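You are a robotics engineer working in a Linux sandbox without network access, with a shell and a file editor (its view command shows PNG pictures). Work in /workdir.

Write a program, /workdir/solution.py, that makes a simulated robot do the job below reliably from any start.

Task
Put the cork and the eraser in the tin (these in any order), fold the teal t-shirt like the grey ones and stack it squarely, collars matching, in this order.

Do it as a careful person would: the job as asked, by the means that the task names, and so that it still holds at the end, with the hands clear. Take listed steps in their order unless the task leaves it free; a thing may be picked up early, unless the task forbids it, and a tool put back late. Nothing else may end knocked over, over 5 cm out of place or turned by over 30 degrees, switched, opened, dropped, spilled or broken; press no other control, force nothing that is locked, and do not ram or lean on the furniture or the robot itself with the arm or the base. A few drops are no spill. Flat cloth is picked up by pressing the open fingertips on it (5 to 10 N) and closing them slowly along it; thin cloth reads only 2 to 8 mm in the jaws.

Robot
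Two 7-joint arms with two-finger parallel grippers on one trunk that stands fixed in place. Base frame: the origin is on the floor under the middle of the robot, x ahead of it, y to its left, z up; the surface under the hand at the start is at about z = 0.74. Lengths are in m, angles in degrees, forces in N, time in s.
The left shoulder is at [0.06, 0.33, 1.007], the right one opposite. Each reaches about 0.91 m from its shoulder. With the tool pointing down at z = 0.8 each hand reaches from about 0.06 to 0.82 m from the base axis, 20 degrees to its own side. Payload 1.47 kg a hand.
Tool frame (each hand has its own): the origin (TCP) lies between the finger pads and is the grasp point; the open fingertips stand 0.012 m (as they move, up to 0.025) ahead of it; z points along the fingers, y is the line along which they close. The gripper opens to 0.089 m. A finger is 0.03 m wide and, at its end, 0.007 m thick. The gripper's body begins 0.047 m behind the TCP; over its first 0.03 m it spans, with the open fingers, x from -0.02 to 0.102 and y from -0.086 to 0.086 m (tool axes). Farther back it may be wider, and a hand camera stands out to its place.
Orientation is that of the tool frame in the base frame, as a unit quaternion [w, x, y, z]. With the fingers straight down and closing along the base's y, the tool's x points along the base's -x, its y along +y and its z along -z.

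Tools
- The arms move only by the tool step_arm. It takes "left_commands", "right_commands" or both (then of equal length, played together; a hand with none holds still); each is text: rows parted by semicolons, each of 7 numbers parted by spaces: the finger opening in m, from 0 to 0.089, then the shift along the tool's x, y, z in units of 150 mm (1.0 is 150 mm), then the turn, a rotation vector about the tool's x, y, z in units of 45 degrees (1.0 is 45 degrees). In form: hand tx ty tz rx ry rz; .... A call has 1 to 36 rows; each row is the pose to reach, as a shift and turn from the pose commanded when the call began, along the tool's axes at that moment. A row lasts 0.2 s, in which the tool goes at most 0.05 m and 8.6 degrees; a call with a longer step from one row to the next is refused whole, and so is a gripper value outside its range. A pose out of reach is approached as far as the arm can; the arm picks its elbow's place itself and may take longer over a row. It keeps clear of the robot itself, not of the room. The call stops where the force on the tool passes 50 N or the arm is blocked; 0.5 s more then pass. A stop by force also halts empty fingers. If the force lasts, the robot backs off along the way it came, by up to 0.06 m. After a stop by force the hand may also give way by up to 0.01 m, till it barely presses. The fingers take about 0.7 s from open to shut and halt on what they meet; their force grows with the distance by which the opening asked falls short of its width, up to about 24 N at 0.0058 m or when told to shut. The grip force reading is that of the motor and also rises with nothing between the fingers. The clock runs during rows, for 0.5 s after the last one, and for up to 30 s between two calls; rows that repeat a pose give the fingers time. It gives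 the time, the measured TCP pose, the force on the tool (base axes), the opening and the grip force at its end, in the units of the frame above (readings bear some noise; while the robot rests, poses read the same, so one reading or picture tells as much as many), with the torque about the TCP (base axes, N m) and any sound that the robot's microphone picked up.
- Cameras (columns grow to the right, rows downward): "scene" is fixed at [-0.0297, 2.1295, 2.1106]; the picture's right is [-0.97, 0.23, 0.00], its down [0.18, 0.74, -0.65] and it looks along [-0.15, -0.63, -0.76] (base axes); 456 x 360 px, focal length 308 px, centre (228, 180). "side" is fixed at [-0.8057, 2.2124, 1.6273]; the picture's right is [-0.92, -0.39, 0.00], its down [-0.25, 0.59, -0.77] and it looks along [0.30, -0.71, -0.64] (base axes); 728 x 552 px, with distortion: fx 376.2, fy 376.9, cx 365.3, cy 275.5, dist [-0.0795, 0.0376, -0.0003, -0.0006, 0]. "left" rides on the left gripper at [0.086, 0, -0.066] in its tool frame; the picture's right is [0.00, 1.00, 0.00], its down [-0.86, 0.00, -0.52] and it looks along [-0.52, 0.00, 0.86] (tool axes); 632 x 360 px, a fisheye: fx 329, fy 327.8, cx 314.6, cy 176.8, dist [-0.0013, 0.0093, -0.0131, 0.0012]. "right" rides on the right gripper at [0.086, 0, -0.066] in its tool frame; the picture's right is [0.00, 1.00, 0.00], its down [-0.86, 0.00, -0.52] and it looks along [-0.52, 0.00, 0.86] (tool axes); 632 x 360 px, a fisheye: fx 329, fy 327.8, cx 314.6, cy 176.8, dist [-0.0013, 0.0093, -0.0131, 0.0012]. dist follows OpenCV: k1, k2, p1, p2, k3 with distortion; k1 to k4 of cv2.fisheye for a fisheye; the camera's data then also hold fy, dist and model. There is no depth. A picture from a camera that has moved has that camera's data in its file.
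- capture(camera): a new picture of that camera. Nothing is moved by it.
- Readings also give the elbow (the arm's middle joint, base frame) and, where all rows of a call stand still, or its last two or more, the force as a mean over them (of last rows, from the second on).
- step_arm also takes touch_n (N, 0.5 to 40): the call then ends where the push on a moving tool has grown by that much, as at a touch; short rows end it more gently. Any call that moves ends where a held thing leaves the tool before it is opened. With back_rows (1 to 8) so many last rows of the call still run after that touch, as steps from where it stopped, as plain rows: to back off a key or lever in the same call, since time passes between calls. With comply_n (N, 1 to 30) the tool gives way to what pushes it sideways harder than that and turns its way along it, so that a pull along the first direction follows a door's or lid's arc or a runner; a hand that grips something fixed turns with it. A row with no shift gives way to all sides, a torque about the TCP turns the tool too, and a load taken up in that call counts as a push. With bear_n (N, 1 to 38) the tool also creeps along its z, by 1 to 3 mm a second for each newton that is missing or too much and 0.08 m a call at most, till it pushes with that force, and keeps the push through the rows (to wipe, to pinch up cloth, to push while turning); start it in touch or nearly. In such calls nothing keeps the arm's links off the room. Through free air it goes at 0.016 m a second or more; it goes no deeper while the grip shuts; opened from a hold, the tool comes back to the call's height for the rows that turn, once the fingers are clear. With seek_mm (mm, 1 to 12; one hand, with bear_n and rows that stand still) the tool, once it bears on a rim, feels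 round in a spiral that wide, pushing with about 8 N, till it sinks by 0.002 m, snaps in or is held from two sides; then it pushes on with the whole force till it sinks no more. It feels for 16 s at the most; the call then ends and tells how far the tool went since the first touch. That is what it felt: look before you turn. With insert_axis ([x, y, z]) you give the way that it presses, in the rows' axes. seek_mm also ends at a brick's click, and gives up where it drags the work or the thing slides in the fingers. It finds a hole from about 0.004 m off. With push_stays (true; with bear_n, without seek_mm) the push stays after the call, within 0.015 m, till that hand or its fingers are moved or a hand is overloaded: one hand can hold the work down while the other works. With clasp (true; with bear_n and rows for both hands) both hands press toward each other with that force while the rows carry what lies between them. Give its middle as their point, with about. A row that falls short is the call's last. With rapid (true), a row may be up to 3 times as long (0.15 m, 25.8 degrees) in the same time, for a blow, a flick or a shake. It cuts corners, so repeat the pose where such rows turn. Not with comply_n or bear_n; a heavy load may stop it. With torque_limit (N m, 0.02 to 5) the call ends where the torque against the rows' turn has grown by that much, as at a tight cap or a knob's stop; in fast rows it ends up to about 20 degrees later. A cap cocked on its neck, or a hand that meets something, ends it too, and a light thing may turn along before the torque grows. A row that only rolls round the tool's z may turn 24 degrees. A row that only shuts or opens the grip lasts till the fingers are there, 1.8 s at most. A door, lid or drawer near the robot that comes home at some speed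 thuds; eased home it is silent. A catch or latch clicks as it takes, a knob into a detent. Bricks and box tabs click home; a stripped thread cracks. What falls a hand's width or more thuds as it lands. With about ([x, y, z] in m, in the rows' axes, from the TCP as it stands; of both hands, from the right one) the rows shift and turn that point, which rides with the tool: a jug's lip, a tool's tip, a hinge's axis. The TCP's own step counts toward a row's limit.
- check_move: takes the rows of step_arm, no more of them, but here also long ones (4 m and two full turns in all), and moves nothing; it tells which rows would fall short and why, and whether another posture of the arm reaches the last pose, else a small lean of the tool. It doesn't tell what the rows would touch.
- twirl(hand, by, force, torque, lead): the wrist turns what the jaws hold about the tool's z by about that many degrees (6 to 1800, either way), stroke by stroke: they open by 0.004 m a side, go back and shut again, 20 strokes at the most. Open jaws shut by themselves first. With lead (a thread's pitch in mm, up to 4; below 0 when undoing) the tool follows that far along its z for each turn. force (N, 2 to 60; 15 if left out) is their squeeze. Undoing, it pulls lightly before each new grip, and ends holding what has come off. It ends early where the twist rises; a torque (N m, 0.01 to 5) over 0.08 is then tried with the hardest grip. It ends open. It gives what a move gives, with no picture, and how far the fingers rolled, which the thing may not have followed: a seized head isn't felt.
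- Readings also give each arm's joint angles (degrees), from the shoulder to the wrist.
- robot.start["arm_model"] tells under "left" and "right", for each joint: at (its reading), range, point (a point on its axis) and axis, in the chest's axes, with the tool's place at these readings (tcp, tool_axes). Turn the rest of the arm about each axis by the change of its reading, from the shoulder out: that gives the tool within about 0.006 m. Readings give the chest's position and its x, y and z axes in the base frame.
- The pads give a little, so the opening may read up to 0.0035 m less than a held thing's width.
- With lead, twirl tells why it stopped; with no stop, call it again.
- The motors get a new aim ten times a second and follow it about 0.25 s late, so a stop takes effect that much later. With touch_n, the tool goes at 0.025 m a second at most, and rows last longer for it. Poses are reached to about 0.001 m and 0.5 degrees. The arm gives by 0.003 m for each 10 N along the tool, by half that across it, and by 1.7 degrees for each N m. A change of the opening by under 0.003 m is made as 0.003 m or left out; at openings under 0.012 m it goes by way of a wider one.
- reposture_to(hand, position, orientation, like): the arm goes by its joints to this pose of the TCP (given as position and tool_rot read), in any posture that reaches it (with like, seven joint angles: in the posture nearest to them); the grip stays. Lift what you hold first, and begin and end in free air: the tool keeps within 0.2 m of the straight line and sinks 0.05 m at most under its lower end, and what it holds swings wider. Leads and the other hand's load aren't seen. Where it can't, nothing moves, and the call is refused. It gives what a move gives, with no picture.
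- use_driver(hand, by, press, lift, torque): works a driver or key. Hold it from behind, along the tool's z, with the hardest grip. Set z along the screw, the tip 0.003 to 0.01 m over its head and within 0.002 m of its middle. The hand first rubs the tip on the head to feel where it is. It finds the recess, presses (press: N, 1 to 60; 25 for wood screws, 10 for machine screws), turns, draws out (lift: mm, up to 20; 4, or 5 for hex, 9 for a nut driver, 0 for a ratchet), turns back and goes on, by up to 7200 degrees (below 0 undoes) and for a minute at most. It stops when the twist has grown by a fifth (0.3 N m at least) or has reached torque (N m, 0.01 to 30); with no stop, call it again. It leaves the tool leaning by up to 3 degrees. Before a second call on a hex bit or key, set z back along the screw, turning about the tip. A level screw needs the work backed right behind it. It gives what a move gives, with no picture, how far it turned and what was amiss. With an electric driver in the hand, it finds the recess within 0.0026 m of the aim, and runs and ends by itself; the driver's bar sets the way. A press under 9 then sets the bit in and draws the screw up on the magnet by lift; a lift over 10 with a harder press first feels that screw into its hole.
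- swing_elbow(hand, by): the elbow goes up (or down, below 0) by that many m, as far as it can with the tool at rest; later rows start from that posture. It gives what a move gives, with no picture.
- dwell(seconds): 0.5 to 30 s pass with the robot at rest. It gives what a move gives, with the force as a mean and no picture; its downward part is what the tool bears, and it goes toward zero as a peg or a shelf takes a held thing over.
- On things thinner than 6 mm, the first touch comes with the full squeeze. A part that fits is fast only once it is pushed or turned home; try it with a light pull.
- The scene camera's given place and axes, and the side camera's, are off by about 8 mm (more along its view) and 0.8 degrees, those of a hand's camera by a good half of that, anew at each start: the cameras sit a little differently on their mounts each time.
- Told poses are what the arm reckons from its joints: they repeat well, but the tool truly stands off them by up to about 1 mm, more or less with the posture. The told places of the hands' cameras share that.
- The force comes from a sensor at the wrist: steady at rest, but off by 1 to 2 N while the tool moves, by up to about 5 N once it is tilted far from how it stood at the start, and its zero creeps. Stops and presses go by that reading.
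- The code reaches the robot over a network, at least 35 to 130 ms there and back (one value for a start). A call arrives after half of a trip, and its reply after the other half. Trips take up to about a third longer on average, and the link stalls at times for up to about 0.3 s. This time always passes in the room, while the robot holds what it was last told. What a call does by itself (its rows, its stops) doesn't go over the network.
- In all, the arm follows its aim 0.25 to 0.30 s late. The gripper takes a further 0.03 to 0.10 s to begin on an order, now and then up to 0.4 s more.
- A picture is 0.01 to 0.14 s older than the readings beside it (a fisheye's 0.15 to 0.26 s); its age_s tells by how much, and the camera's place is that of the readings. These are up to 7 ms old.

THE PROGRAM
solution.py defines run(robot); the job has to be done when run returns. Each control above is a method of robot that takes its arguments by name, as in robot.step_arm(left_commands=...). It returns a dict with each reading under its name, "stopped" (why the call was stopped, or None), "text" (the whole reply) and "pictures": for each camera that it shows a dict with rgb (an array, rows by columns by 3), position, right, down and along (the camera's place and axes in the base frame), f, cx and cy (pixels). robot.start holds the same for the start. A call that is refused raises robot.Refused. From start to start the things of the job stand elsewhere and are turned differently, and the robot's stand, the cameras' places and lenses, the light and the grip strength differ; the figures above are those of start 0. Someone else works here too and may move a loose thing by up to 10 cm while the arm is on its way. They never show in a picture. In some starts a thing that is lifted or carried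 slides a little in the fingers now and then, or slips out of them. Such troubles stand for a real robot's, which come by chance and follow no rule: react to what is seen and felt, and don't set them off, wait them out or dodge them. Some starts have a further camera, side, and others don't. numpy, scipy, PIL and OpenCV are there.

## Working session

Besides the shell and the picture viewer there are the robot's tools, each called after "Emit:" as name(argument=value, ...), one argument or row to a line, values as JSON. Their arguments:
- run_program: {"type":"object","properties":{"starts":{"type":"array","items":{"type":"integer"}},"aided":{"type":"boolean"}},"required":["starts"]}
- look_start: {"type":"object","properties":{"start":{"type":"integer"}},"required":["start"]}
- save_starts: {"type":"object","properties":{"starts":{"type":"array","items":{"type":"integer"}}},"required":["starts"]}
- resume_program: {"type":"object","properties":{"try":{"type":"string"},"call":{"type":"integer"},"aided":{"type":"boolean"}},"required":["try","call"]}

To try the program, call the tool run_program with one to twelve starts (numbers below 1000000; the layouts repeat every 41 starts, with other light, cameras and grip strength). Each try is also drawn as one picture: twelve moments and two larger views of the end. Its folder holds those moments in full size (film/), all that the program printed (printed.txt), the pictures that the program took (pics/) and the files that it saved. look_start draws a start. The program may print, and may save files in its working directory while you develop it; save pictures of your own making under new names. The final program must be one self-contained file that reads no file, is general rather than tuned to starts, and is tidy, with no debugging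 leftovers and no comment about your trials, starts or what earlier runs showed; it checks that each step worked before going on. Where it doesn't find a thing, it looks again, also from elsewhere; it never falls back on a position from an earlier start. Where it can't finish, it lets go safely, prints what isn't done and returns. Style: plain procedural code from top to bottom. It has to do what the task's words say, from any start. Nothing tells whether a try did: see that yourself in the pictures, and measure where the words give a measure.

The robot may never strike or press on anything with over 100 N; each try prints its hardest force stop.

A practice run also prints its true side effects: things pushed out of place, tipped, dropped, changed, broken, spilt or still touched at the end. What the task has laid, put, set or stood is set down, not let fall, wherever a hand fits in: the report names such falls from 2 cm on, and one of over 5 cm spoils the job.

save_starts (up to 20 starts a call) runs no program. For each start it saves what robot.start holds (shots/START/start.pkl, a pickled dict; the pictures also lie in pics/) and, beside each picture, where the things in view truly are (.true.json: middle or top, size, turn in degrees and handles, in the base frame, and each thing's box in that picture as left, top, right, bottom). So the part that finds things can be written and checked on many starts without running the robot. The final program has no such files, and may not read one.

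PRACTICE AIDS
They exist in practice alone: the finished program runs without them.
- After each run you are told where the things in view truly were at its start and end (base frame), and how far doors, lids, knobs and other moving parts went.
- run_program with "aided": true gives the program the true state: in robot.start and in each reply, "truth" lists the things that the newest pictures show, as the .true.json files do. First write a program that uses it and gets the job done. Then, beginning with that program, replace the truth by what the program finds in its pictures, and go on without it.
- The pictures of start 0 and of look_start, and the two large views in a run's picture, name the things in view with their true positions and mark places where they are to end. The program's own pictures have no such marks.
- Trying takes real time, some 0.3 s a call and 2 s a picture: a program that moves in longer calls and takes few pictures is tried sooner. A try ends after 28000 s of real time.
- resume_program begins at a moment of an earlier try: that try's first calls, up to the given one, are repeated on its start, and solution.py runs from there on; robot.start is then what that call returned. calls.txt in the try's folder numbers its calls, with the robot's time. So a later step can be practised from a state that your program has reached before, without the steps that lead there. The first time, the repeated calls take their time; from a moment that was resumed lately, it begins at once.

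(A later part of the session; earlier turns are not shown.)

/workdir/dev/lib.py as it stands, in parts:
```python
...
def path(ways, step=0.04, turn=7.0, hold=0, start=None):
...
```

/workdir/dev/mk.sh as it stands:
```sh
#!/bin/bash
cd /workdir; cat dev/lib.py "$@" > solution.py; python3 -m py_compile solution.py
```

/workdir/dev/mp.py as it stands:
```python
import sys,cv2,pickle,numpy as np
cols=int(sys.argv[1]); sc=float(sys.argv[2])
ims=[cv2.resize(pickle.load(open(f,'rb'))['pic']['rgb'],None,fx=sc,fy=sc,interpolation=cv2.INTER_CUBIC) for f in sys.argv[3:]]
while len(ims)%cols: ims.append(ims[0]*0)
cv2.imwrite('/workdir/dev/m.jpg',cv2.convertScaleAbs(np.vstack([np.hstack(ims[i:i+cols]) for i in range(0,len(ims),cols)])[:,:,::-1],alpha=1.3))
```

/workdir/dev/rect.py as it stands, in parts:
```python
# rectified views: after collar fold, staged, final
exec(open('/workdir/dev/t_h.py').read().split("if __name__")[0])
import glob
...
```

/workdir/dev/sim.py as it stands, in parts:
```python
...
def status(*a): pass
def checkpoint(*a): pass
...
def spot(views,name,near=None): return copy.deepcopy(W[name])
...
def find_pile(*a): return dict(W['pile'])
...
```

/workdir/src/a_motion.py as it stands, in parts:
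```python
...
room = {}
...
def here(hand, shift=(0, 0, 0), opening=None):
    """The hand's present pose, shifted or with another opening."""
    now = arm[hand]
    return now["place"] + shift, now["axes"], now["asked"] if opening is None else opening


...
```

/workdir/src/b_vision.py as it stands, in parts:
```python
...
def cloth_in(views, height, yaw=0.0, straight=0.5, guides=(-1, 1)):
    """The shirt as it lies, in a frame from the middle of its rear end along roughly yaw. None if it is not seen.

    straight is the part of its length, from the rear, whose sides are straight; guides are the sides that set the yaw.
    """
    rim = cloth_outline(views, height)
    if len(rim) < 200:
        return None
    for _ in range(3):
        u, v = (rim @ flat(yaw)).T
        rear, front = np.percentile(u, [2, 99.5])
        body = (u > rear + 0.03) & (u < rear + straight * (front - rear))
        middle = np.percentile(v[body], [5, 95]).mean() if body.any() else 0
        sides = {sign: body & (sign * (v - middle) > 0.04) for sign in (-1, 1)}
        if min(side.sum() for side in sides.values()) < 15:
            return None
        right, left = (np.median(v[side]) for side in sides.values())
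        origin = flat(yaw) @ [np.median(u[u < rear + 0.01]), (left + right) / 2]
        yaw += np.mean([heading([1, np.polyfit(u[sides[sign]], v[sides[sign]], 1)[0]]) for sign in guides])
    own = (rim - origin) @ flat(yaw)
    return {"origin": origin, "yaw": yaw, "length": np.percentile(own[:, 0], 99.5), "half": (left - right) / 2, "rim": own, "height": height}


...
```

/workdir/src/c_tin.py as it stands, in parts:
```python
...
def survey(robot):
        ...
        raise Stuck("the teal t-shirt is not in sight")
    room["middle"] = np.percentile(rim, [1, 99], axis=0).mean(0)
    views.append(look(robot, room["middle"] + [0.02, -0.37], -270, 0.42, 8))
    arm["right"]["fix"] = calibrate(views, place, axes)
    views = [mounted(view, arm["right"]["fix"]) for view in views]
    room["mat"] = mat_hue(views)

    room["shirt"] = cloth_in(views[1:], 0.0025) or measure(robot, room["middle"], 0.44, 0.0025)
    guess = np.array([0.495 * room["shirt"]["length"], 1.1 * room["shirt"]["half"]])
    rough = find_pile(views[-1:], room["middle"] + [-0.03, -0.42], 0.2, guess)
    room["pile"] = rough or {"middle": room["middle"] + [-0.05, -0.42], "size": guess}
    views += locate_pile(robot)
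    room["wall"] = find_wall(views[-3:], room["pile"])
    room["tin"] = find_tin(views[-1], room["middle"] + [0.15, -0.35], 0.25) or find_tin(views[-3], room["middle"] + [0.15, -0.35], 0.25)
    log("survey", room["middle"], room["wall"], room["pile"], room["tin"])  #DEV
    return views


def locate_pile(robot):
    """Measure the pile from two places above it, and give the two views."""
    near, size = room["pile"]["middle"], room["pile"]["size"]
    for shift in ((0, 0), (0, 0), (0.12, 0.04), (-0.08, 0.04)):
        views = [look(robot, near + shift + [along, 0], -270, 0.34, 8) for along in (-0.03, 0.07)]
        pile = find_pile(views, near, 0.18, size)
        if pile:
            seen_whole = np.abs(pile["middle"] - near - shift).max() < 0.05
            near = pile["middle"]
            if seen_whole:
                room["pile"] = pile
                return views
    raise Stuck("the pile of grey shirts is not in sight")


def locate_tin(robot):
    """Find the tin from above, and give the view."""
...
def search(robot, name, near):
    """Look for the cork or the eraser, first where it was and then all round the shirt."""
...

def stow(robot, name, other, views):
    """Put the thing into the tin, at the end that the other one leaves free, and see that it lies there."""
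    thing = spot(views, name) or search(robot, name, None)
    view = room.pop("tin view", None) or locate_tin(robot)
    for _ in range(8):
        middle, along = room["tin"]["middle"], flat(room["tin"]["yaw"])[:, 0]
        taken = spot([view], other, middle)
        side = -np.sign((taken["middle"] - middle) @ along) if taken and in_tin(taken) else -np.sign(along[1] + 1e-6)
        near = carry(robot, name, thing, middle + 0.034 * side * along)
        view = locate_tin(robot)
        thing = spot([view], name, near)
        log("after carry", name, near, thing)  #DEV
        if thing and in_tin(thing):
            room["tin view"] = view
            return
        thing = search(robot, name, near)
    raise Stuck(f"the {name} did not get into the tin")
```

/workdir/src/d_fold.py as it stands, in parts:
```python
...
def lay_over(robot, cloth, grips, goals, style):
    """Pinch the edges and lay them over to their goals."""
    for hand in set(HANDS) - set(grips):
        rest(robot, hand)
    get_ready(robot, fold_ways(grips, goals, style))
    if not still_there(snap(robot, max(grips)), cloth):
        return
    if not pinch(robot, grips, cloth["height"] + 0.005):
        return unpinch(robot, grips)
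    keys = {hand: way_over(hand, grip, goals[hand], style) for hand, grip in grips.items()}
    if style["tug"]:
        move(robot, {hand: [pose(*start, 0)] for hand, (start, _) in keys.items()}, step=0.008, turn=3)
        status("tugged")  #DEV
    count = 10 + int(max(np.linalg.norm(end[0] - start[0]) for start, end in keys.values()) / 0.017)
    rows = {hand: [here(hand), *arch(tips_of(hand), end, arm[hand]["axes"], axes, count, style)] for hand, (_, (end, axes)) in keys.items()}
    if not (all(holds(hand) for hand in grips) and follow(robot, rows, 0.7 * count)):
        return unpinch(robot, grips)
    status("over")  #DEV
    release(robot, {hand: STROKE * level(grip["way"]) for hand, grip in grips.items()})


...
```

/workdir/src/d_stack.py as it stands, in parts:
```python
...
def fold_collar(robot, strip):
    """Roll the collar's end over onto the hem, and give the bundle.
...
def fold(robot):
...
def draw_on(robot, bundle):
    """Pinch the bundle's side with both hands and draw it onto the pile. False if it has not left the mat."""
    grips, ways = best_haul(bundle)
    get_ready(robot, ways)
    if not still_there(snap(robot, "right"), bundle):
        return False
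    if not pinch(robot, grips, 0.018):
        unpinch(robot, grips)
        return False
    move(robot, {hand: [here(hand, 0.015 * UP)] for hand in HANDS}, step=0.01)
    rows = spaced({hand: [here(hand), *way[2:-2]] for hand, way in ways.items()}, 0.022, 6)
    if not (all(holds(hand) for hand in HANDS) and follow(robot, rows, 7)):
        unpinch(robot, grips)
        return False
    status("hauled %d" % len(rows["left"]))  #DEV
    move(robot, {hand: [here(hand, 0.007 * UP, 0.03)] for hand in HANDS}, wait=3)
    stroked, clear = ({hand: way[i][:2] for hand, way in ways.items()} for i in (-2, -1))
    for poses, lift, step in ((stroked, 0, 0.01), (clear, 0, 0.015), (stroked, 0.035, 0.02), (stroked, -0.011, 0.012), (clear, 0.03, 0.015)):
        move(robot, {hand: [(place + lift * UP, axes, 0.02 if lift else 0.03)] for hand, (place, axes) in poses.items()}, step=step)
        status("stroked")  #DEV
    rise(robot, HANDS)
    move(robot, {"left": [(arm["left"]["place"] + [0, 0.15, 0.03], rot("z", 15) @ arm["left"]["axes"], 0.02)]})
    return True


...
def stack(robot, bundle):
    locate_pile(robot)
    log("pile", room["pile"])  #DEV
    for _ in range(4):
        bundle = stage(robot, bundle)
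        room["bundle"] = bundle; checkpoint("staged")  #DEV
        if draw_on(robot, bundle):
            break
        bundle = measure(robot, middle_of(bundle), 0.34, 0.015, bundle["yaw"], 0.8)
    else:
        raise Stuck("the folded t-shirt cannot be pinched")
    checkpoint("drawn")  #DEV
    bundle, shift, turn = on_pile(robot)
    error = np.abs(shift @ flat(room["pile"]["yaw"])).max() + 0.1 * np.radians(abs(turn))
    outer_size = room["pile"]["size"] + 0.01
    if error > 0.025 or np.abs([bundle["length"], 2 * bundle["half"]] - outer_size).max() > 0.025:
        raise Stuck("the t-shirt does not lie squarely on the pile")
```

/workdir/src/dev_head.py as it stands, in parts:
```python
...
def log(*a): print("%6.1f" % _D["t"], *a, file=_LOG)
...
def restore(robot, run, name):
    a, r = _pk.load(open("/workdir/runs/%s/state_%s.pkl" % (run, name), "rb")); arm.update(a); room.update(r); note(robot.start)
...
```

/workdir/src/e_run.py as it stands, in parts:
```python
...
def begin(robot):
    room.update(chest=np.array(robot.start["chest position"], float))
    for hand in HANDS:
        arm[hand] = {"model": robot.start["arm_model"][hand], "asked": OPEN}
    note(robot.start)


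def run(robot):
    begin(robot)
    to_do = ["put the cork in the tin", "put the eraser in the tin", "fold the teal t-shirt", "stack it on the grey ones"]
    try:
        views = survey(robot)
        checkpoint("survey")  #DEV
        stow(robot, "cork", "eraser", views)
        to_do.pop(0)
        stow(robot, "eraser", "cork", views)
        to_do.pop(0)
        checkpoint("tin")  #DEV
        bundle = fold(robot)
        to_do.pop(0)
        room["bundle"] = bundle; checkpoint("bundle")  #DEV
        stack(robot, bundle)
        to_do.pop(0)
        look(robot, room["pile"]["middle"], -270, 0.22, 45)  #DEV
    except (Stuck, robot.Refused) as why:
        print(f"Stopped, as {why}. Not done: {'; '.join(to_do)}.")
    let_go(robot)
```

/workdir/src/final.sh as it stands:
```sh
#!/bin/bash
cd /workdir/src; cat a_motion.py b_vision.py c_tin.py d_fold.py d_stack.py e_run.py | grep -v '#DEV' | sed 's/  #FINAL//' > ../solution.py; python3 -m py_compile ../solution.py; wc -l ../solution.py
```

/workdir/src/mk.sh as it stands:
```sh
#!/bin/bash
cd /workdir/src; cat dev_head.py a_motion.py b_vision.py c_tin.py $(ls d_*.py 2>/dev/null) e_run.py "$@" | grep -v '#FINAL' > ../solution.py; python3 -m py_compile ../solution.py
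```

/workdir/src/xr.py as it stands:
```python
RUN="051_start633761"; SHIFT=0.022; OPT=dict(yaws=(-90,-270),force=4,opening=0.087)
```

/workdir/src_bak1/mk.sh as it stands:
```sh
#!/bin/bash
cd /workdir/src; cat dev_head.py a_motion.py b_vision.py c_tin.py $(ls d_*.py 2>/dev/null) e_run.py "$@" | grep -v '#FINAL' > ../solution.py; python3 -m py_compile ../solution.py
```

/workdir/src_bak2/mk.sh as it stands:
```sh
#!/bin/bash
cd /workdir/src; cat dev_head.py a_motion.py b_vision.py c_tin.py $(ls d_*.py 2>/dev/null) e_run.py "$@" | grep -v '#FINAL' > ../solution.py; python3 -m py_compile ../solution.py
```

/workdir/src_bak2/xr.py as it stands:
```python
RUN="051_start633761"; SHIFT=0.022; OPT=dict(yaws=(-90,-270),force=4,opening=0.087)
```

```bash
cd /workdir; cat > dev/sub.py <<'E'
def sub(p, *pairs):
    p='/workdir/src/'+p; s=open(p).read()
    for a,b in pairs:
        assert s.count(a)==1,(p,a,s.count(a))
        s=s.replace(a,b)
    open(p,'w').write(s)
E
python3 - <<'E'
import sys; sys.path.insert(0,'/workdir/dev')
from sub import sub
sub('d_stack.py',('follow(robot, rows, 7)','follow(robot, rows, 5)'),
('''    locate_pile(robot)
''','''    locate_pile(robot, room["pile"]["middle"], room["pile"]["size"])
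'''))
sub('c_tin.py',
('''    guess = np.array([0.495 * room["shirt"]["length"], 1.1 * room["shirt"]["half"]])
    rough = find_pile(views[-1:], room["middle"] + [-0.03, -0.42], 0.2, guess)
    room["pile"] = rough or {"middle": room["middle"] + [-0.05, -0.42], "size": guess}
    views += locate_pile(robot)
''','''    beside, size = room["middle"] + [-0.04, -0.42], np.array([0.495 * room["shirt"]["length"], 1.1 * room["shirt"]["half"]])
    rough = find_pile(views[-1:], beside, 0.2, size)
    views += locate_pile(robot, rough["middle"], rough["size"]) if rough else locate_pile(robot, beside, size)
'''),
('''def locate_pile(robot):
    """Measure the pile from two places above it, and give the two views."""
    near, size = room["pile"]["middle"], room["pile"]["size"]
''','''def locate_pile(robot, near, size):
    """Look for the pile around near, measure it from two places above it, and give the two views."""
'''),
('''def stow(robot, name, other, views):
    """Put the thing into the tin, at the end that the other one leaves free, and see that it lies there."""
    thing = spot(views, name) or search(robot, name, None)
    view = room.pop("tin view", None) or locate_tin(robot)
''','''def stow(robot, name, other, views, view):
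    """Put the thing into the tin, at the end that the other one leaves free, and see that it lies there.

    views show the mat and view the tin; the newest view of the tin is given back.
    """
    thing = spot(views, name) or search(robot, name, None)
'''),
('''            room["tin view"] = view
            return
''','''            return view
'''))
sub('e_run.py',
('''        stow(robot, "cork", "eraser", views)
''','''        view = stow(robot, "cork", "eraser", views, locate_tin(robot))
'''),
('''        stow(robot, "eraser", "cork", views)
''','''        stow(robot, "eraser", "cork", views, view)
'''))
E
cat > src/x13.py <<'E'
_play = play
ARMED = {"n": 0}
_follow = follow
def follow(robot, rows, undo):
    ARMED["n"] += 1; ARMED["now"] = ARMED["n"] == WHICH
    return _follow(robot, rows, undo)
def play(robot, rows, **o):
    if ARMED.get("now"):
        ARMED["now"] = False
        k = max(1, int(len(rows["right"]) * PART))
        _play(robot, {h: r[:k] for h, r in rows.items()})
        _play(robot, {h: [here(h, opening=0.02)] * 4 for h in LOSE}); _play(robot, {h: [here(h, opening=0)] for h in LOSE})
        status("emulated slip"); room["stop"] = "the held thing left the tool"
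        return False
    return _play(robot, rows, **o)
def run(robot):
    begin(robot); restore(robot, RUN, FROM)
    try:
        if FROM == "strip":
            room["bundle"] = fold_collar(robot, room["strip"]); checkpoint("bundle")
        if FROM == "tin":
            room["bundle"] = fold(robot); checkpoint("bundle")
        if FROM == "staged":
            global locate_pile; locate_pile = lambda *a: None
            stack(robot, room["bundle"])
    except Stuck as why:
        log("!! stuck", why)
    checkpoint("drawn")
E
echo 'RUN="058_start835092"; FROM="strip"; WHICH=1; PART=0.4; LOSE=["left"]' > src/xr.py; src/mk.sh xr.py x13.py
```

```text
(no output)
```

Emit:
resume_program(
  try="058_start835092",
  call=97,
)

```text
start 835092: the program ran to its end; ended at 219 s after 25 calls; force stops 0; side effects: none; picture: runs/059_start835092/film.png
truly, at the start (base frame, m): cork middle [0.368, -0.191, 0.757], turned -69.0 degrees; tin top [0.693, -0.264, 0.744], turned -106.0 degrees; eraser middle [0.452, 0.342, 0.748], turned -131.0 degrees; teal t-shirt middle [0.471, 0.07, 0.742], its own corners (two of the hem, then the upper outer ends) [[0.24, -0.096, 0.742], [0.239, 0.237, 0.742], [0.586, 0.323, 0.743], [0.586, -0.182, 0.743]], the middle of its top edge [0.674, 0.07, 0.742], 100% lying open; folded grey t-shirt middle [0.386, -0.371, 0.771], turned -93.0 degrees; folded grey t-shirt middle [0.396, -0.371, 0.75], turned -95.0 degrees; coal store middle [0.532, 0.49, 0.774], turned -90.0 degrees; model cradle middle [0.436, 0.46, 0.747], turned -90.0 degrees; tin middle [0.693, -0.264, 0.75], turned -106.0 degrees; palette middle [0.343, 0.433, 0.749], turned -90.0 degrees; wooden painting handle middle [0.348, 0.503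, 0.768], turned -90.0 degrees; thimble cup middle [0.27, 0.431, 0.753], turned -90.0 degrees; thimble cup middle [0.27, 0.493, 0.753], turned -90.0 degrees
truly, at the end (base frame, m): cork middle [0.682, -0.297, 0.761], turned -90.0 degrees; tin top [0.694, -0.264, 0.744], turned -107.0 degrees; eraser middle [0.702, -0.227, 0.752], turned -171.0 degrees; teal t-shirt middle [0.518, 0.054, 0.75], its own corners (two of the hem, then the upper outer ends) [[0.296, 0.048, 0.758], [0.298, 0.094, 0.758], [0.625, 0.007, 0.759], [0.627, 0.004, 0.756]], the middle of its top edge [0.672, 0.016, 0.742], 45% lying open; purple brush middle [0.324, 0.616, 0.756], turned 1.0 degrees; drip tray middle [0.265, 0.629, 0.746], turned -90.0 degrees; wooden painting handle middle [0.348, 0.503, 0.768], turned -90.0 degrees; thimble cup middle [0.27, 0.493, 0.753], turned -90.0 degrees; thimble cup middle [0.27, 0.431, 0.753], turned -90.0 degrees; red round brush middle [0.282, 0.822, 0.756], turned 1.0 degrees; palette middle [0.343, 0.433, 0.749], turned -90.0 degrees; red round brush middle [0.324, 0.822, 0.756], turned 1.0 degrees; model cradle middle [0.436, 0.46, 0.747], turned -90.0 degrees; coal store middle [0.532, 0.49, 0.774], turned -90.0 degrees
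```

```bash
cd /workdir; grep -v "swing\|plan" runs/059*/log.txt | cut -c1-190; python3 dev/mp.py 2 0.8 runs/059*/v*.pkl
```

```text
 183.2 picture v01
 183.2 still there? 254 [0.0027 0.0031 0.0034]
 187.7 pressed | l tip=[0.6602 0.1361 0.005 ] F=[-1.5  1.1  6.9] w=0.0408 | r tip=[0.6591 0.0023 0.0029] F=[-0.7 -1.2  6.2] w=0.0404
 190.3 pinched | l tip=[0.6418 0.1356 0.0057] F=[0.9 0.3 6. ] w=0.0036 | r tip=[0.6408 0.0027 0.0042] F=[1.9 0.2 6.3] w=0.0044
 192.5 tugged | l tip=[0.6965 0.1378 0.0085] F=[-0.7 -0.5  0.7] w=0.0020 | r tip=[0.6962 0.0006 0.0077] F=[-0.3  0.5  0.3] w=0.0036
 198.2 emulated slip | l tip=[0.552  0.1369 0.1346] F=[0.2 0.  0.5] w=0.0000 | r tip=[ 0.5514 -0.0009  0.1321] F=[ 0.4 -0.2 -0.2] w=0.0036
 198.2 !! follow 12 32 [False, True]
 204.6 !! right hand out of reach, approached as far as the arm can: row 1 (row 1: the arm is stretched; short by 0.005 m and 0.0 degrees)
 204.6 play ended: short 0.0159 
 205.8 !! right hand out of reach, approached as far as the arm can: row 2 (row 2: the arm is stretched; short by 0.033 m and 0.0 degrees)
 205.8 play ended: short 0.0673 
 206.8 !! right hand out of reach, approached as far as the arm can: row 1 (row 1: the arm is stretched; short by 0.012 m and 0.0 degrees)
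 206.8 play ended: short 0.0442 
 207.8 !! right hand out of reach, approached as far as the arm can: row 2 (row 2: the arm is stretched; short by 0.023 m and 0.0 degrees)
 207.8 play ended: short 0.0215 
 217.1 picture v02
 217.1 cloth [0.5627 0.0582] yaw 177.4 len 0.2687 half 0.0877
 217.1    left  [87. 88. 88. 88. 88. 86.] right [89. 88. 88. 88. 88. 88.]
 217.1    end   [269. 267. 267. 267. 267. 267. 266. 267. 269.]
 218.7 picture v03
 218.7 cloth [0.2939 0.0705] yaw -3.1 len 0.3909 half 0.0900
 218.7    left  [89. 90. 90. 90. 91. 92. 92. 82. 52.] right [89. 89. 91. 91. 90. 90. 89. 87. 83.]
 218.7    end   [370. 391. 391. 391. 391. 385. 356. 326. 302.]
 218.7 !! stuck the t-shirt does not fold in half
 218.7 == checkpoint drawn
```

View /workdir/dev/m.jpg

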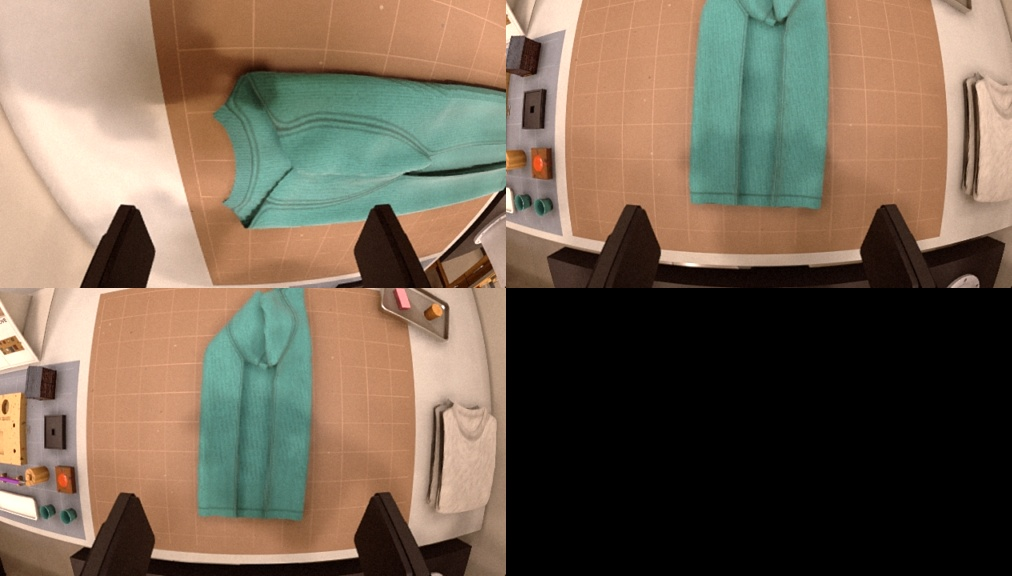

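```bash
cd /workdir; python3 - <<'E'
import sys; sys.path.insert(0,'/workdir/dev')
from sub import sub
sub('b_vision.py',
('''along roughly yaw. None if it is not seen.''','''along roughly yaw. None unless both ends are seen.'''),
('''    return {"origin": origin, "yaw": yaw, "length": np.percentile(own[:, 0], 99.5), "half"''','''    length, ends = np.percentile(own[:, 0], 99.5), own[np.abs(own[:, 1]) < 0.04, 0]
    if not ((ends < 0.3 * length).any() and (ends > 0.7 * length).any()):
        return None
    return {"origin": origin, "yaw": yaw, "length": length, "half"'''))
sub('d_fold.py',('follow(robot, rows, 0.7 * count)','follow(robot, rows, 0.15 * count)'))
E
src/mk.sh xr.py x13.py; sed -n 1,25p dev/t_h.py
```

```text
exec(open('/workdir/dev/load.py').read())
import json,time
def lay(s):
    T=json.load(open(f'/workdir/shots/{s}/pics/000_scene.true.json'))['things']+json.load(open(f'/workdir/shots/{s}/pics/000_right.true.json'))['things']
    sh=[t for t in T if 'teal' in t['name']][0]; p=max([t for t in T if 'folded' in t['name']],key=lambda t:t['centre'][2])
    return np.array(sh['centre'][:2]),np.array(p['centre'][:2]),p['yaw']+90
class R: pass
def load(s):
    r=R(); r.start=pickle.load(open(f'/workdir/shots/{s}/start.pkl','rb')); begin(r)
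    c,p,y=lay(s); room['wall']=c[1]-0.571; room['pile']=dict(middle=p,yaw=y,height=0.033,size=np.array([.218,.178])); room['middle']=c
    return c,p,y
def fake(mid,yaw,L=0.222,h=0.093):
    us=np.arange(0,L,0.005); rim=np.vstack([np.c_[us,us*0+h],np.c_[us,us*0-h]])
    return dict(origin=mid-flat(yaw)[:,0]*L/2,yaw=yaw,length=L,half=h,rim=rim)
if __name__=='__main__':
    def log(*a): print(*a)
    for s in map(int,sys.argv[1:]):
        c,p,y=load(s); print('start',s,p,y); t=time.time()
        best_haul([fake(p+flat(y+o/3)@[0,0.33],y+o) for o in (0,-25)]); print(time.time()-t)
```

Emit:
resume_program(
  try="058_start835092",
  call=97,
)

```text
start 835092: the program ran to its end; ended at 217 s after 20 calls; force stops 0; side effects: none; picture: runs/060_start835092/film.png
truly, at the start (base frame, m): cork middle [0.368, -0.191, 0.757], turned -69.0 degrees; tin top [0.693, -0.264, 0.744], turned -106.0 degrees; eraser middle [0.452, 0.342, 0.748], turned -131.0 degrees; teal t-shirt middle [0.471, 0.07, 0.742], its own corners (two of the hem, then the upper outer ends) [[0.24, -0.096, 0.742], [0.239, 0.237, 0.742], [0.586, 0.323, 0.743], [0.586, -0.182, 0.743]], the middle of its top edge [0.674, 0.07, 0.742], 100% lying open; folded grey t-shirt middle [0.386, -0.371, 0.771], turned -93.0 degrees; folded grey t-shirt middle [0.396, -0.371, 0.75], turned -95.0 degrees; coal store middle [0.532, 0.49, 0.774], turned -90.0 degrees; model cradle middle [0.436, 0.46, 0.747], turned -90.0 degrees; tin middle [0.693, -0.264, 0.75], turned -106.0 degrees; palette middle [0.343, 0.433, 0.749], turned -90.0 degrees; wooden painting handle middle [0.348, 0.503, 0.768], turned -90.0 degrees; thimble cup middle [0.27, 0.431, 0.753], turned -90.0 degrees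; thimble cup middle [0.27, 0.493, 0.753], turned -90.0 degrees
truly, at the end (base frame, m): cork middle [0.682, -0.297, 0.761], turned -90.0 degrees; tin top [0.694, -0.264, 0.744], turned -107.0 degrees; eraser middle [0.702, -0.227, 0.752], turned -171.0 degrees; teal t-shirt middle [0.404, 0.049, 0.758], its own corners (two of the hem, then the upper outer ends) [[0.282, 0.059, 0.758], [0.289, 0.103, 0.758], [0.393, 0.019, 0.761], [0.381, -0.004, 0.767]], the middle of its top edge [0.325, 0.057, 0.755], 27% lying open; purple brush middle [0.324, 0.616, 0.756], turned 1.0 degrees; drip tray middle [0.265, 0.629, 0.746], turned -90.0 degrees; wooden painting handle middle [0.348, 0.503, 0.768], turned -90.0 degrees; thimble cup middle [0.27, 0.493, 0.753], turned -90.0 degrees; thimble cup middle [0.27, 0.431, 0.753], turned -90.0 degrees; red round brush middle [0.282, 0.822, 0.756], turned 1.0 degrees; palette middle [0.343, 0.433, 0.749], turned -90.0 degrees; red round brush middle [0.324, 0.822, 0.756], turned 1.0 degrees; model cradle middle [0.436, 0.46, 0.747], turned -90.0 degrees; coal store middle [0.532, 0.49, 0.774], turned -90.0 degrees
```

```bash
cd /workdir; grep -v "swing\|plan" runs/060*/log.txt | tail -9 | cut -c1-190; python3 dev/mp.py 2 1 runs/060*/v02.pkl runs/060*/v02.pkl
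```

```text
 198.8 emulated slip | l tip=[0.5515 0.1362 0.134 ] F=[ 0.  -0.3  0.1] w=0.0000 | r tip=[0.5521 0.0003 0.1326] F=[ 0.4  0.  -0.2] w=0.0032
 198.8 !! follow 12 32 [False, True]
 203.4 over | l tip=[0.3093 0.1348 0.0263] F=[-0.7  0.   0.1] w=0.0000 | r tip=[ 0.312  -0.0003  0.0259] F=[ 0.6 -0.1  0.2] w=0.0036
 216.6 picture v02
 216.6 cloth [0.4894 0.0373] yaw 168.7 len 0.2136 half 0.0921
 216.6    left  [92. 92. 92. 93. 94.] right [91. 92. 93. 93. 92.]
 216.6    end   [214. 210. 210. 209. 208. 209. 207. 206. 206.]
 216.6 == checkpoint bundle
 216.6 == checkpoint drawn
```

View /workdir/dev/m.jpg

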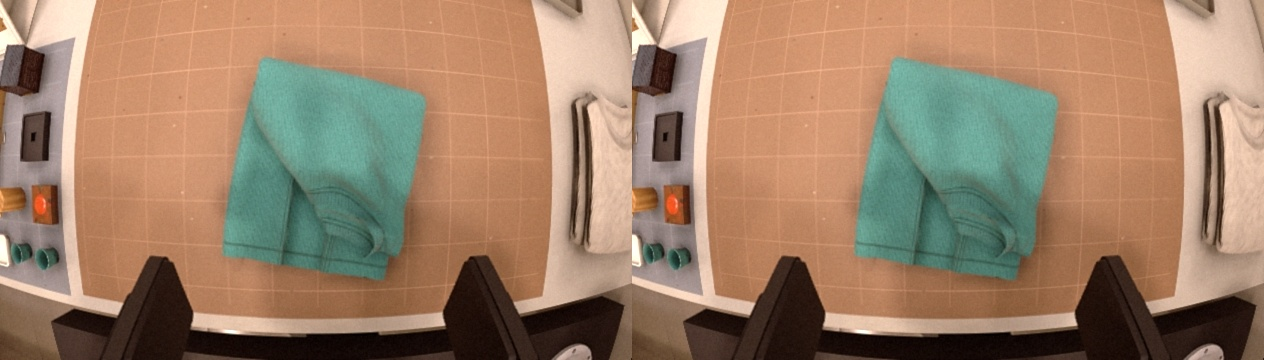

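```bash
cd /workdir; sed -i 's/follow(robot, rows, 0.15 \* count)/follow(robot, rows, 0.7 * count)/' src/d_fold.py; echo 'RUN="058_start835092"; FROM="strip"; WHICH=1; PART=0.07; LOSE=["left"]' > src/xr.py; src/mk.sh xr.py x13.py
```

```text
(no output)
```

Emit:
resume_program(
  try="058_start835092",
  call=97,
)

```text
start 835092: the program ran to its end; ended at 215 s after 20 calls; force stops 0; side effects: none; picture: runs/061_start835092/film.png
truly, at the start (base frame, m): cork middle [0.368, -0.191, 0.757], turned -69.0 degrees; tin top [0.693, -0.264, 0.744], turned -106.0 degrees; eraser middle [0.452, 0.342, 0.748], turned -131.0 degrees; teal t-shirt middle [0.471, 0.07, 0.742], its own corners (two of the hem, then the upper outer ends) [[0.24, -0.096, 0.742], [0.239, 0.237, 0.742], [0.586, 0.323, 0.743], [0.586, -0.182, 0.743]], the middle of its top edge [0.674, 0.07, 0.742], 100% lying open; folded grey t-shirt middle [0.386, -0.371, 0.771], turned -93.0 degrees; folded grey t-shirt middle [0.396, -0.371, 0.75], turned -95.0 degrees; coal store middle [0.532, 0.49, 0.774], turned -90.0 degrees; model cradle middle [0.436, 0.46, 0.747], turned -90.0 degrees; tin middle [0.693, -0.264, 0.75], turned -106.0 degrees; palette middle [0.343, 0.433, 0.749], turned -90.0 degrees; wooden painting handle middle [0.348, 0.503, 0.768], turned -90.0 degrees; thimble cup middle [0.27, 0.431, 0.753], turned -90.0 degrees; thimble cup middle [0.27, 0.493, 0.753], turned -90.0 degrees
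truly, at the end (base frame, m): cork middle [0.682, -0.297, 0.761], turned -90.0 degrees; tin top [0.694, -0.264, 0.744], turned -107.0 degrees; eraser middle [0.702, -0.227, 0.752], turned -171.0 degrees; teal t-shirt middle [0.395, 0.064, 0.755], its own corners (two of the hem, then the upper outer ends) [[0.295, 0.05, 0.757], [0.296, 0.094, 0.758], [0.377, 0.02, 0.758], [0.371, 0.009, 0.765]], the middle of its top edge [0.296, 0.064, 0.759], 26% lying open; purple brush middle [0.324, 0.616, 0.756], turned 1.0 degrees; drip tray middle [0.265, 0.629, 0.746], turned -90.0 degrees; wooden painting handle middle [0.348, 0.503, 0.768], turned -90.0 degrees; thimble cup middle [0.27, 0.493, 0.753], turned -90.0 degrees; thimble cup middle [0.27, 0.431, 0.753], turned -90.0 degrees; red round brush middle [0.282, 0.822, 0.756], turned 1.0 degrees; palette middle [0.343, 0.433, 0.749], turned -90.0 degrees; red round brush middle [0.324, 0.822, 0.756], turned 1.0 degrees; model cradle middle [0.436, 0.46, 0.747], turned -90.0 degrees; coal store middle [0.532, 0.49, 0.774], turned -90.0 degrees
```

```bash
cd /workdir; echo 'RUN="058_start835092"; FROM="tin"; WHICH=1; PART=0.4; LOSE=["left"]' > src/xr.py; src/mk.sh xr.py x13.py
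```

```text
(no output)
```

Emit:
resume_program(
  try="058_start835092",
  call=46,
)

```text
start 835092: the program ran to its end; ended at 243 s after 90 calls; force stops 0; side effects: none; picture: runs/062_start835092/film.png
truly, at the start (base frame, m): cork middle [0.368, -0.191, 0.757], turned -69.0 degrees; tin top [0.693, -0.264, 0.744], turned -106.0 degrees; eraser middle [0.452, 0.342, 0.748], turned -131.0 degrees; teal t-shirt middle [0.471, 0.07, 0.742], its own corners (two of the hem, then the upper outer ends) [[0.24, -0.096, 0.742], [0.239, 0.237, 0.742], [0.586, 0.323, 0.743], [0.586, -0.182, 0.743]], the middle of its top edge [0.674, 0.07, 0.742], 100% lying open; folded grey t-shirt middle [0.386, -0.371, 0.771], turned -93.0 degrees; folded grey t-shirt middle [0.396, -0.371, 0.75], turned -95.0 degrees; coal store middle [0.532, 0.49, 0.774], turned -90.0 degrees; model cradle middle [0.436, 0.46, 0.747], turned -90.0 degrees; tin middle [0.693, -0.264, 0.75], turned -106.0 degrees; palette middle [0.343, 0.433, 0.749], turned -90.0 degrees; wooden painting handle middle [0.348, 0.503, 0.768], turned -90.0 degrees; thimble cup middle [0.27, 0.431, 0.753], turned -90.0 degrees; thimble cup middle [0.27, 0.493, 0.753], turned -90.0 degrees
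truly, at the end (base frame, m): cork middle [0.682, -0.297, 0.761], turned -90.0 degrees; tin top [0.694, -0.264, 0.744], turned -107.0 degrees; eraser middle [0.702, -0.227, 0.752], turned -171.0 degrees; teal t-shirt middle [0.385, 0.08, 0.755], its own corners (two of the hem, then the upper outer ends) [[0.287, 0.062, 0.757], [0.3, 0.103, 0.756], [0.352, 0.091, 0.76], [0.372, 0.065, 0.775]], the middle of its top edge [0.314, 0.066, 0.778], 24% lying open; purple brush middle [0.324, 0.616, 0.756], turned 1.0 degrees; drip tray middle [0.265, 0.629, 0.746], turned -90.0 degrees; wooden painting handle middle [0.348, 0.503, 0.768], turned -90.0 degrees; thimble cup middle [0.27, 0.493, 0.753], turned -90.0 degrees; thimble cup middle [0.27, 0.431, 0.753], turned -90.0 degrees; red round brush middle [0.282, 0.822, 0.756], turned 1.0 degrees; palette middle [0.343, 0.433, 0.749], turned -90.0 degrees; red round brush middle [0.324, 0.822, 0.756], turned 1.0 degrees; model cradle middle [0.436, 0.46, 0.747], turned -90.0 degrees; coal store middle [0.532, 0.49, 0.774], turned -90.0 degrees
```

```bash
cd /workdir; for r in 061 062; do grep  "cloth\|!!\|slip\|pinched\|ended" runs/$r*/log.txt | cut -c1-170; echo; done; python3 dev/mp.py 4 0.6 runs/061*/v*.pkl runs/062*/v*.pkl
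```

```text
 190.1 pinched | l tip=[0.6412 0.1361 0.0056] F=[ 0.9 -0.1  5.2] w=0.0028 | r tip=[0.6416 0.0031 0.0045] F=[1.8 0.4 5.2] w=0.0044
 196.1 emulated slip | l tip=[0.6729 0.1372 0.0367] F=[ 0.  -0.1  0.3] w=0.0020 | r tip=[0.6722 0.0001 0.0351] F=[ 0.4  0.1 -0.2] w=0.0036
 196.1 !! follow 2 32 [True, True]
 215.2 cloth [0.4918 0.0665] yaw 179.4 len 0.2049 half 0.0906

  82.0 cloth [0.2371 0.0698] yaw 0.0 len 0.4472 half 0.1652
  96.9 pinched | l tip=[0.5709 0.2905 0.0019] F=[-0.3  2.2  6.9] w=0.0024 | r tip=[0.2571 0.2076 0.0006] F=[-0.5  0.8  6.6] w=0.0040
 102.3 emulated slip | l tip=[0.5681 0.1954 0.106 ] F=[-0.2  0.4  0. ] w=0.0000 | r tip=[0.2572 0.1685 0.0409] F=[ 0.2  0.3 -0.1] w=0.0040
 102.3 !! follow 9 24 [True, False]
 109.4 !! right hand out of reach, approached as far as the arm can: row 3 (row 3: the arm would meet the other arm; short by 0.014 m and 0.0 degrees)
 109.4 play ended: short 0.0130 
 116.9 cloth [0.2353 0.0646] yaw 0.0 len 0.4435 half 0.1570
 130.4 pinched | l tip=[0.5697 0.1988 0.0055] F=[-0.4  1.5  6.3] w=0.0044 | r tip=[0.2555 0.2018 0.0009] F=[-0.4  1.7  6.5] w=0.0040
 149.2 cloth [0.2333 0.0389] yaw -0.1 len 0.4442 half 0.1311
 158.6 pinched | l tip=[0.2498 0.6199 0.3148] F=[-0.4  0.2 -0.1] w=0.0264 | r tip=[ 0.5664 -0.1504  0.0009] F=[ 0.4 -1.6  5.1] w=0.0032
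 172.4 cloth [0.2336 0.0345] yaw 1.3 len 0.4450 half 0.1327
 188.6 pinched | l tip=[ 0.2567 -0.0689  0.0017] F=[ 0.3 -1.5  5.7] w=0.0044 | r tip=[ 0.5718 -0.0722  0.0025] F=[-0.1 -2.   6.3] w=0.0040
 207.6 cloth [0.2321 0.0742] yaw 2.6 len 0.4441 half 0.0879
 221.2 pinched | l tip=[0.6259 0.149  0.0048] F=[ 1.6 -0.2  6.2] w=0.0064 | r tip=[0.6356 0.0183 0.0032] F=[1.5 0.  6.4] w=0.0036
 242.9 cloth [0.4856 0.0827] yaw 181.9 len 0.2111 half 0.0863
```

View /workdir/dev/m.jpg

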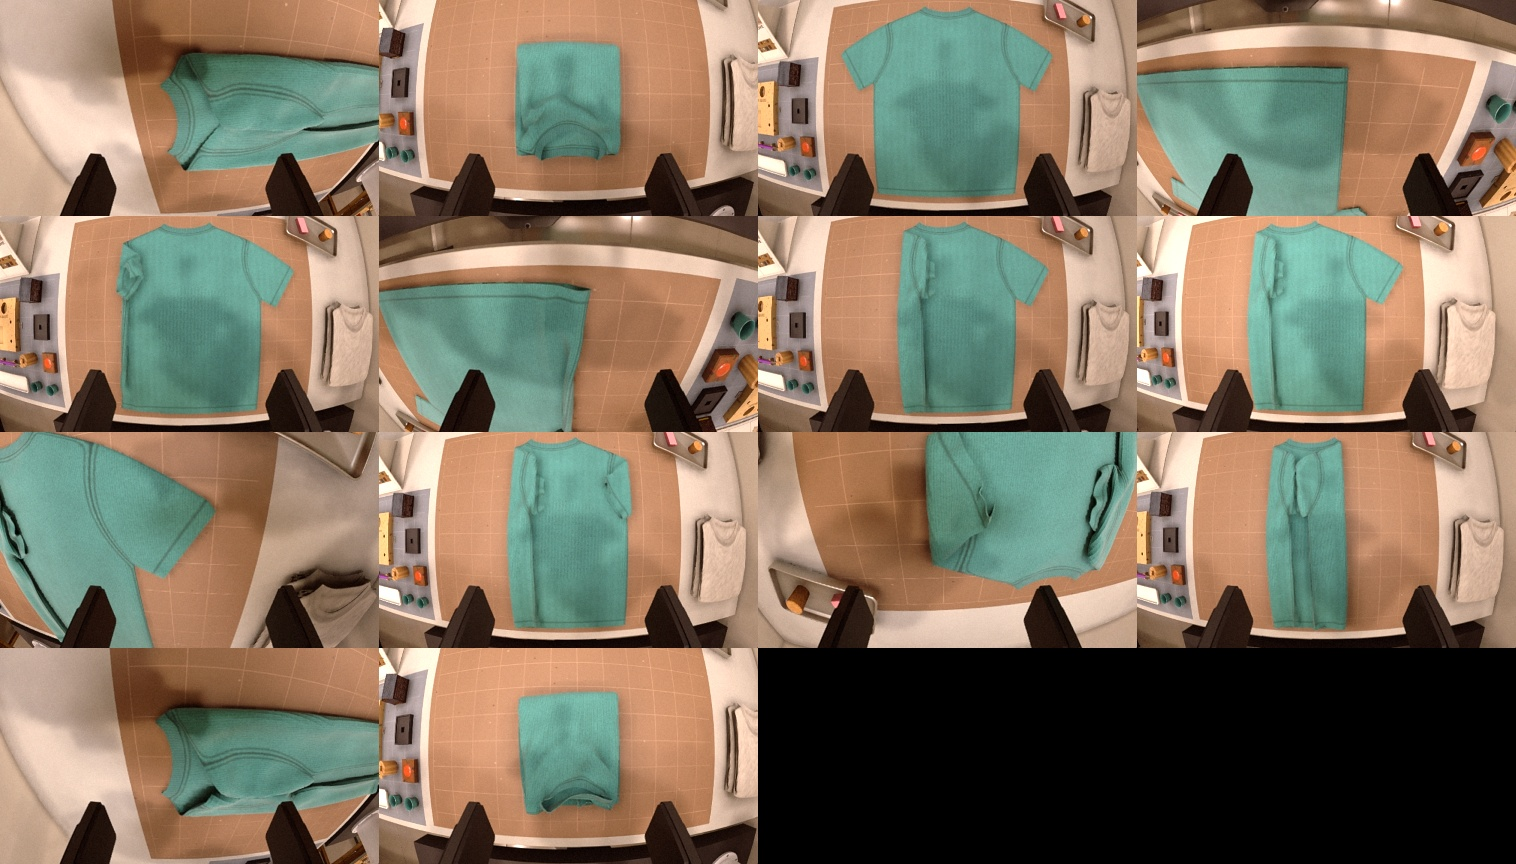

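```bash
cd /workdir; for f in a_motion b_vision c_tin d_fold d_stack e_run; do grep -n -v '#DEV' src/$f.py | awk -v f=$f '{l=$0; sub(/^[0-9]+:/,"",l); if (length(l)>132) print f":"$0}'; done; python3 -m pyflakes --version 2>&1 | head -1
```

```text
a_motion:25:# How an edge is laid over: first drawn out by tug, lifted to ceiling at most, lowered at the slope fall, the fingers ending rolled by roll.
a_motion:92:        legs = {hand: (w[i][0] - w[i - 1][0], Rotation.from_matrix(w[i - 1][1].T @ w[i][1]).as_rotvec()) for hand, w in ways.items()}
a_motion:97:            rows[hand] += [(place + f * d, axes @ Rotation.from_rotvec(f * r).as_matrix(), opening + f * change) for f in np.arange(1, n + 1) / n]
a_motion:128:            change = np.degrees(jacobian @ np.linalg.solve(jacobian.transpose(0, 2, 1) @ jacobian + 2e-4 * np.eye(6), error[..., None]))[..., 0]
a_motion:155:    """How badly the swing from one posture to another nears the wall, dips toward the things on the table or strays from its line."""
a_motion:163:    return 40 * (max(min(0.02, wall[0]) - wall.min(), 0) + max(min(0.12, low[0], low[-1]) - 0.02 - low.min(), 0)) + 5 * max(stray - 0.19, 0)
a_motion:185:    seeds = np.array([[bearing + swing, 25, -swing, 100, 0, 70, wrist] for swing in range(-45, 111, 15) for wrist in (-110, 10, 130)])
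a_motion:209:        twist = np.abs(path[[0, -1]]).mean(0) @ [0.02, 0, 0.03, 0, 0, 0, 0] + 0.1 * abs(path[0, 4]) + 0.03 * np.abs(path[0] - now).max()
a_motion:245:    numbers = [(np.clip(g, 0, OPEN), *(axes.T @ (p - place) / 0.15), *(Rotation.from_matrix(axes.T @ a).as_rotvec(degrees=True) / 45)) for p, a, g in rows]
a_motion:298:            note(robot.reposture_to(hand=hand, position=goal[0].tolist(), orientation=[float(w), float(x), float(y), float(z)], like=joints.tolist()))
a_motion:310:    halfway = min(choices, key=lambda choice: sum(swing_fault(hand, end, choice) + (np.abs(choice - end).max() / 300) ** 2 for end in (now, joints)))
a_motion:328:    return min(arm_gap(swing[first], (swing[second][0][:1], swing[second][1])), arm_gap(swing[second], (swing[first][0][-1:], swing[first][1])))
b_vision:105:    depth = np.minimum(cv2.distanceTransform(inside, cv2.DIST_L2, 0), 900) - np.minimum(cv2.distanceTransform(1 - inside, cv2.DIST_L2, 0), 900)
b_vision:133:        used = [(sample(pictures[j]["clear"], pixels) > 0.99) & (np.abs(sample(edges[j][1], pixels)) < reach) for (_, j), pixels in zip(pairs, landings(x))]
b_vision:233:            rims = (np.c_[(points * scale + off * ways) @ flat(yaw).T + [px, py], np.full(len(points), TABLE + height)] for off in (-0.0025, 0.0025))
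b_vision:241:        fit = minimize(misfit, np.zeros(6), (start,), "Nelder-Mead", options={"initial_simplex": np.vstack([np.zeros(6), np.eye(6)]), "xatol": 0.03})
b_vision:244:            best = {"middle": np.array([px, py]), "yaw": wrap(yaw), "height": height, "size": np.multiply(scale, size), "score": -fit.fun}
c_tin:29:    room["tin"] = find_tin(views[-1], room["middle"] + [0.15, -0.35], 0.25) or find_tin(views[-3], room["middle"] + [0.15, -0.35], 0.25)
c_tin:51:    for shift, yaw, height in (((0, 0.01), -180, 0.3), ((-0.04, 0.04), -270, 0.42), ((0, 0.2), -180, 0.42), ((-0.2, 0.1), -270, 0.42)):
c_tin:62:    round_shirt = [((-0.14, -0.2), -270), ((-0.14, 0.22), -90), ((-0.12, -0.2), -120), ((-0.08, 0), -180), ((0.12, -0.28), -180), ((0.12, 0.15), -180)]
c_tin:88:        choices = [(outward(xy) + wrap(thing["yaw"] + turn - outward(xy), 180), opening, cost) for turn, opening, cost in ((0, 0.055, 0), (90, 0.07, 20))]
c_tin:99:                grips.append({"hand": hand, "goal": goal, "way": way, "height": height, "opening": opening, "cost": pitch + cost + (about + abs(turn)) / 8})
d_fold:144:    rows = {hand: [here(hand), *arch(tips_of(hand), end, arm[hand]["axes"], axes, count, style)] for hand, (_, (end, axes)) in keys.items()}
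d_stack:52:        grips = {hand: edge_grip(at(shirt, u, sign * v), -sign * left, -along, min(0.034, v - crease - 0.005), clear=clear) for hand, (u, v, clear, _) in spots.items()}
d_stack:53:        goals = {hand: above(at(shirt, u, sign * (2 * crease - v - further)), 0.03 if hand == far and sign < 0 else 0.017) for hand, (u, v, _, further) in spots.items()}
d_stack:138:        way = [pose(above(start - 0.02 * back, 0.06), grip["axes"], 0), pose(above(start - 0.06 * back, top + 0.055), grip["level"], 0)]
d_stack:151:            grips = {hand: edge_grip(at(bundle, u, -side_of(bundle, -1, u)), left, camera, 0.054, 8, 0.005, splay) for hand, u, camera, splay in spots}
d_stack:179:    for poses, lift, step in ((stroked, 0, 0.01), (clear, 0, 0.015), (stroked, 0.035, 0.02), (stroked, -0.011, 0.012), (clear, 0.03, 0.015)):
python3.13: No module named pyflakes
```

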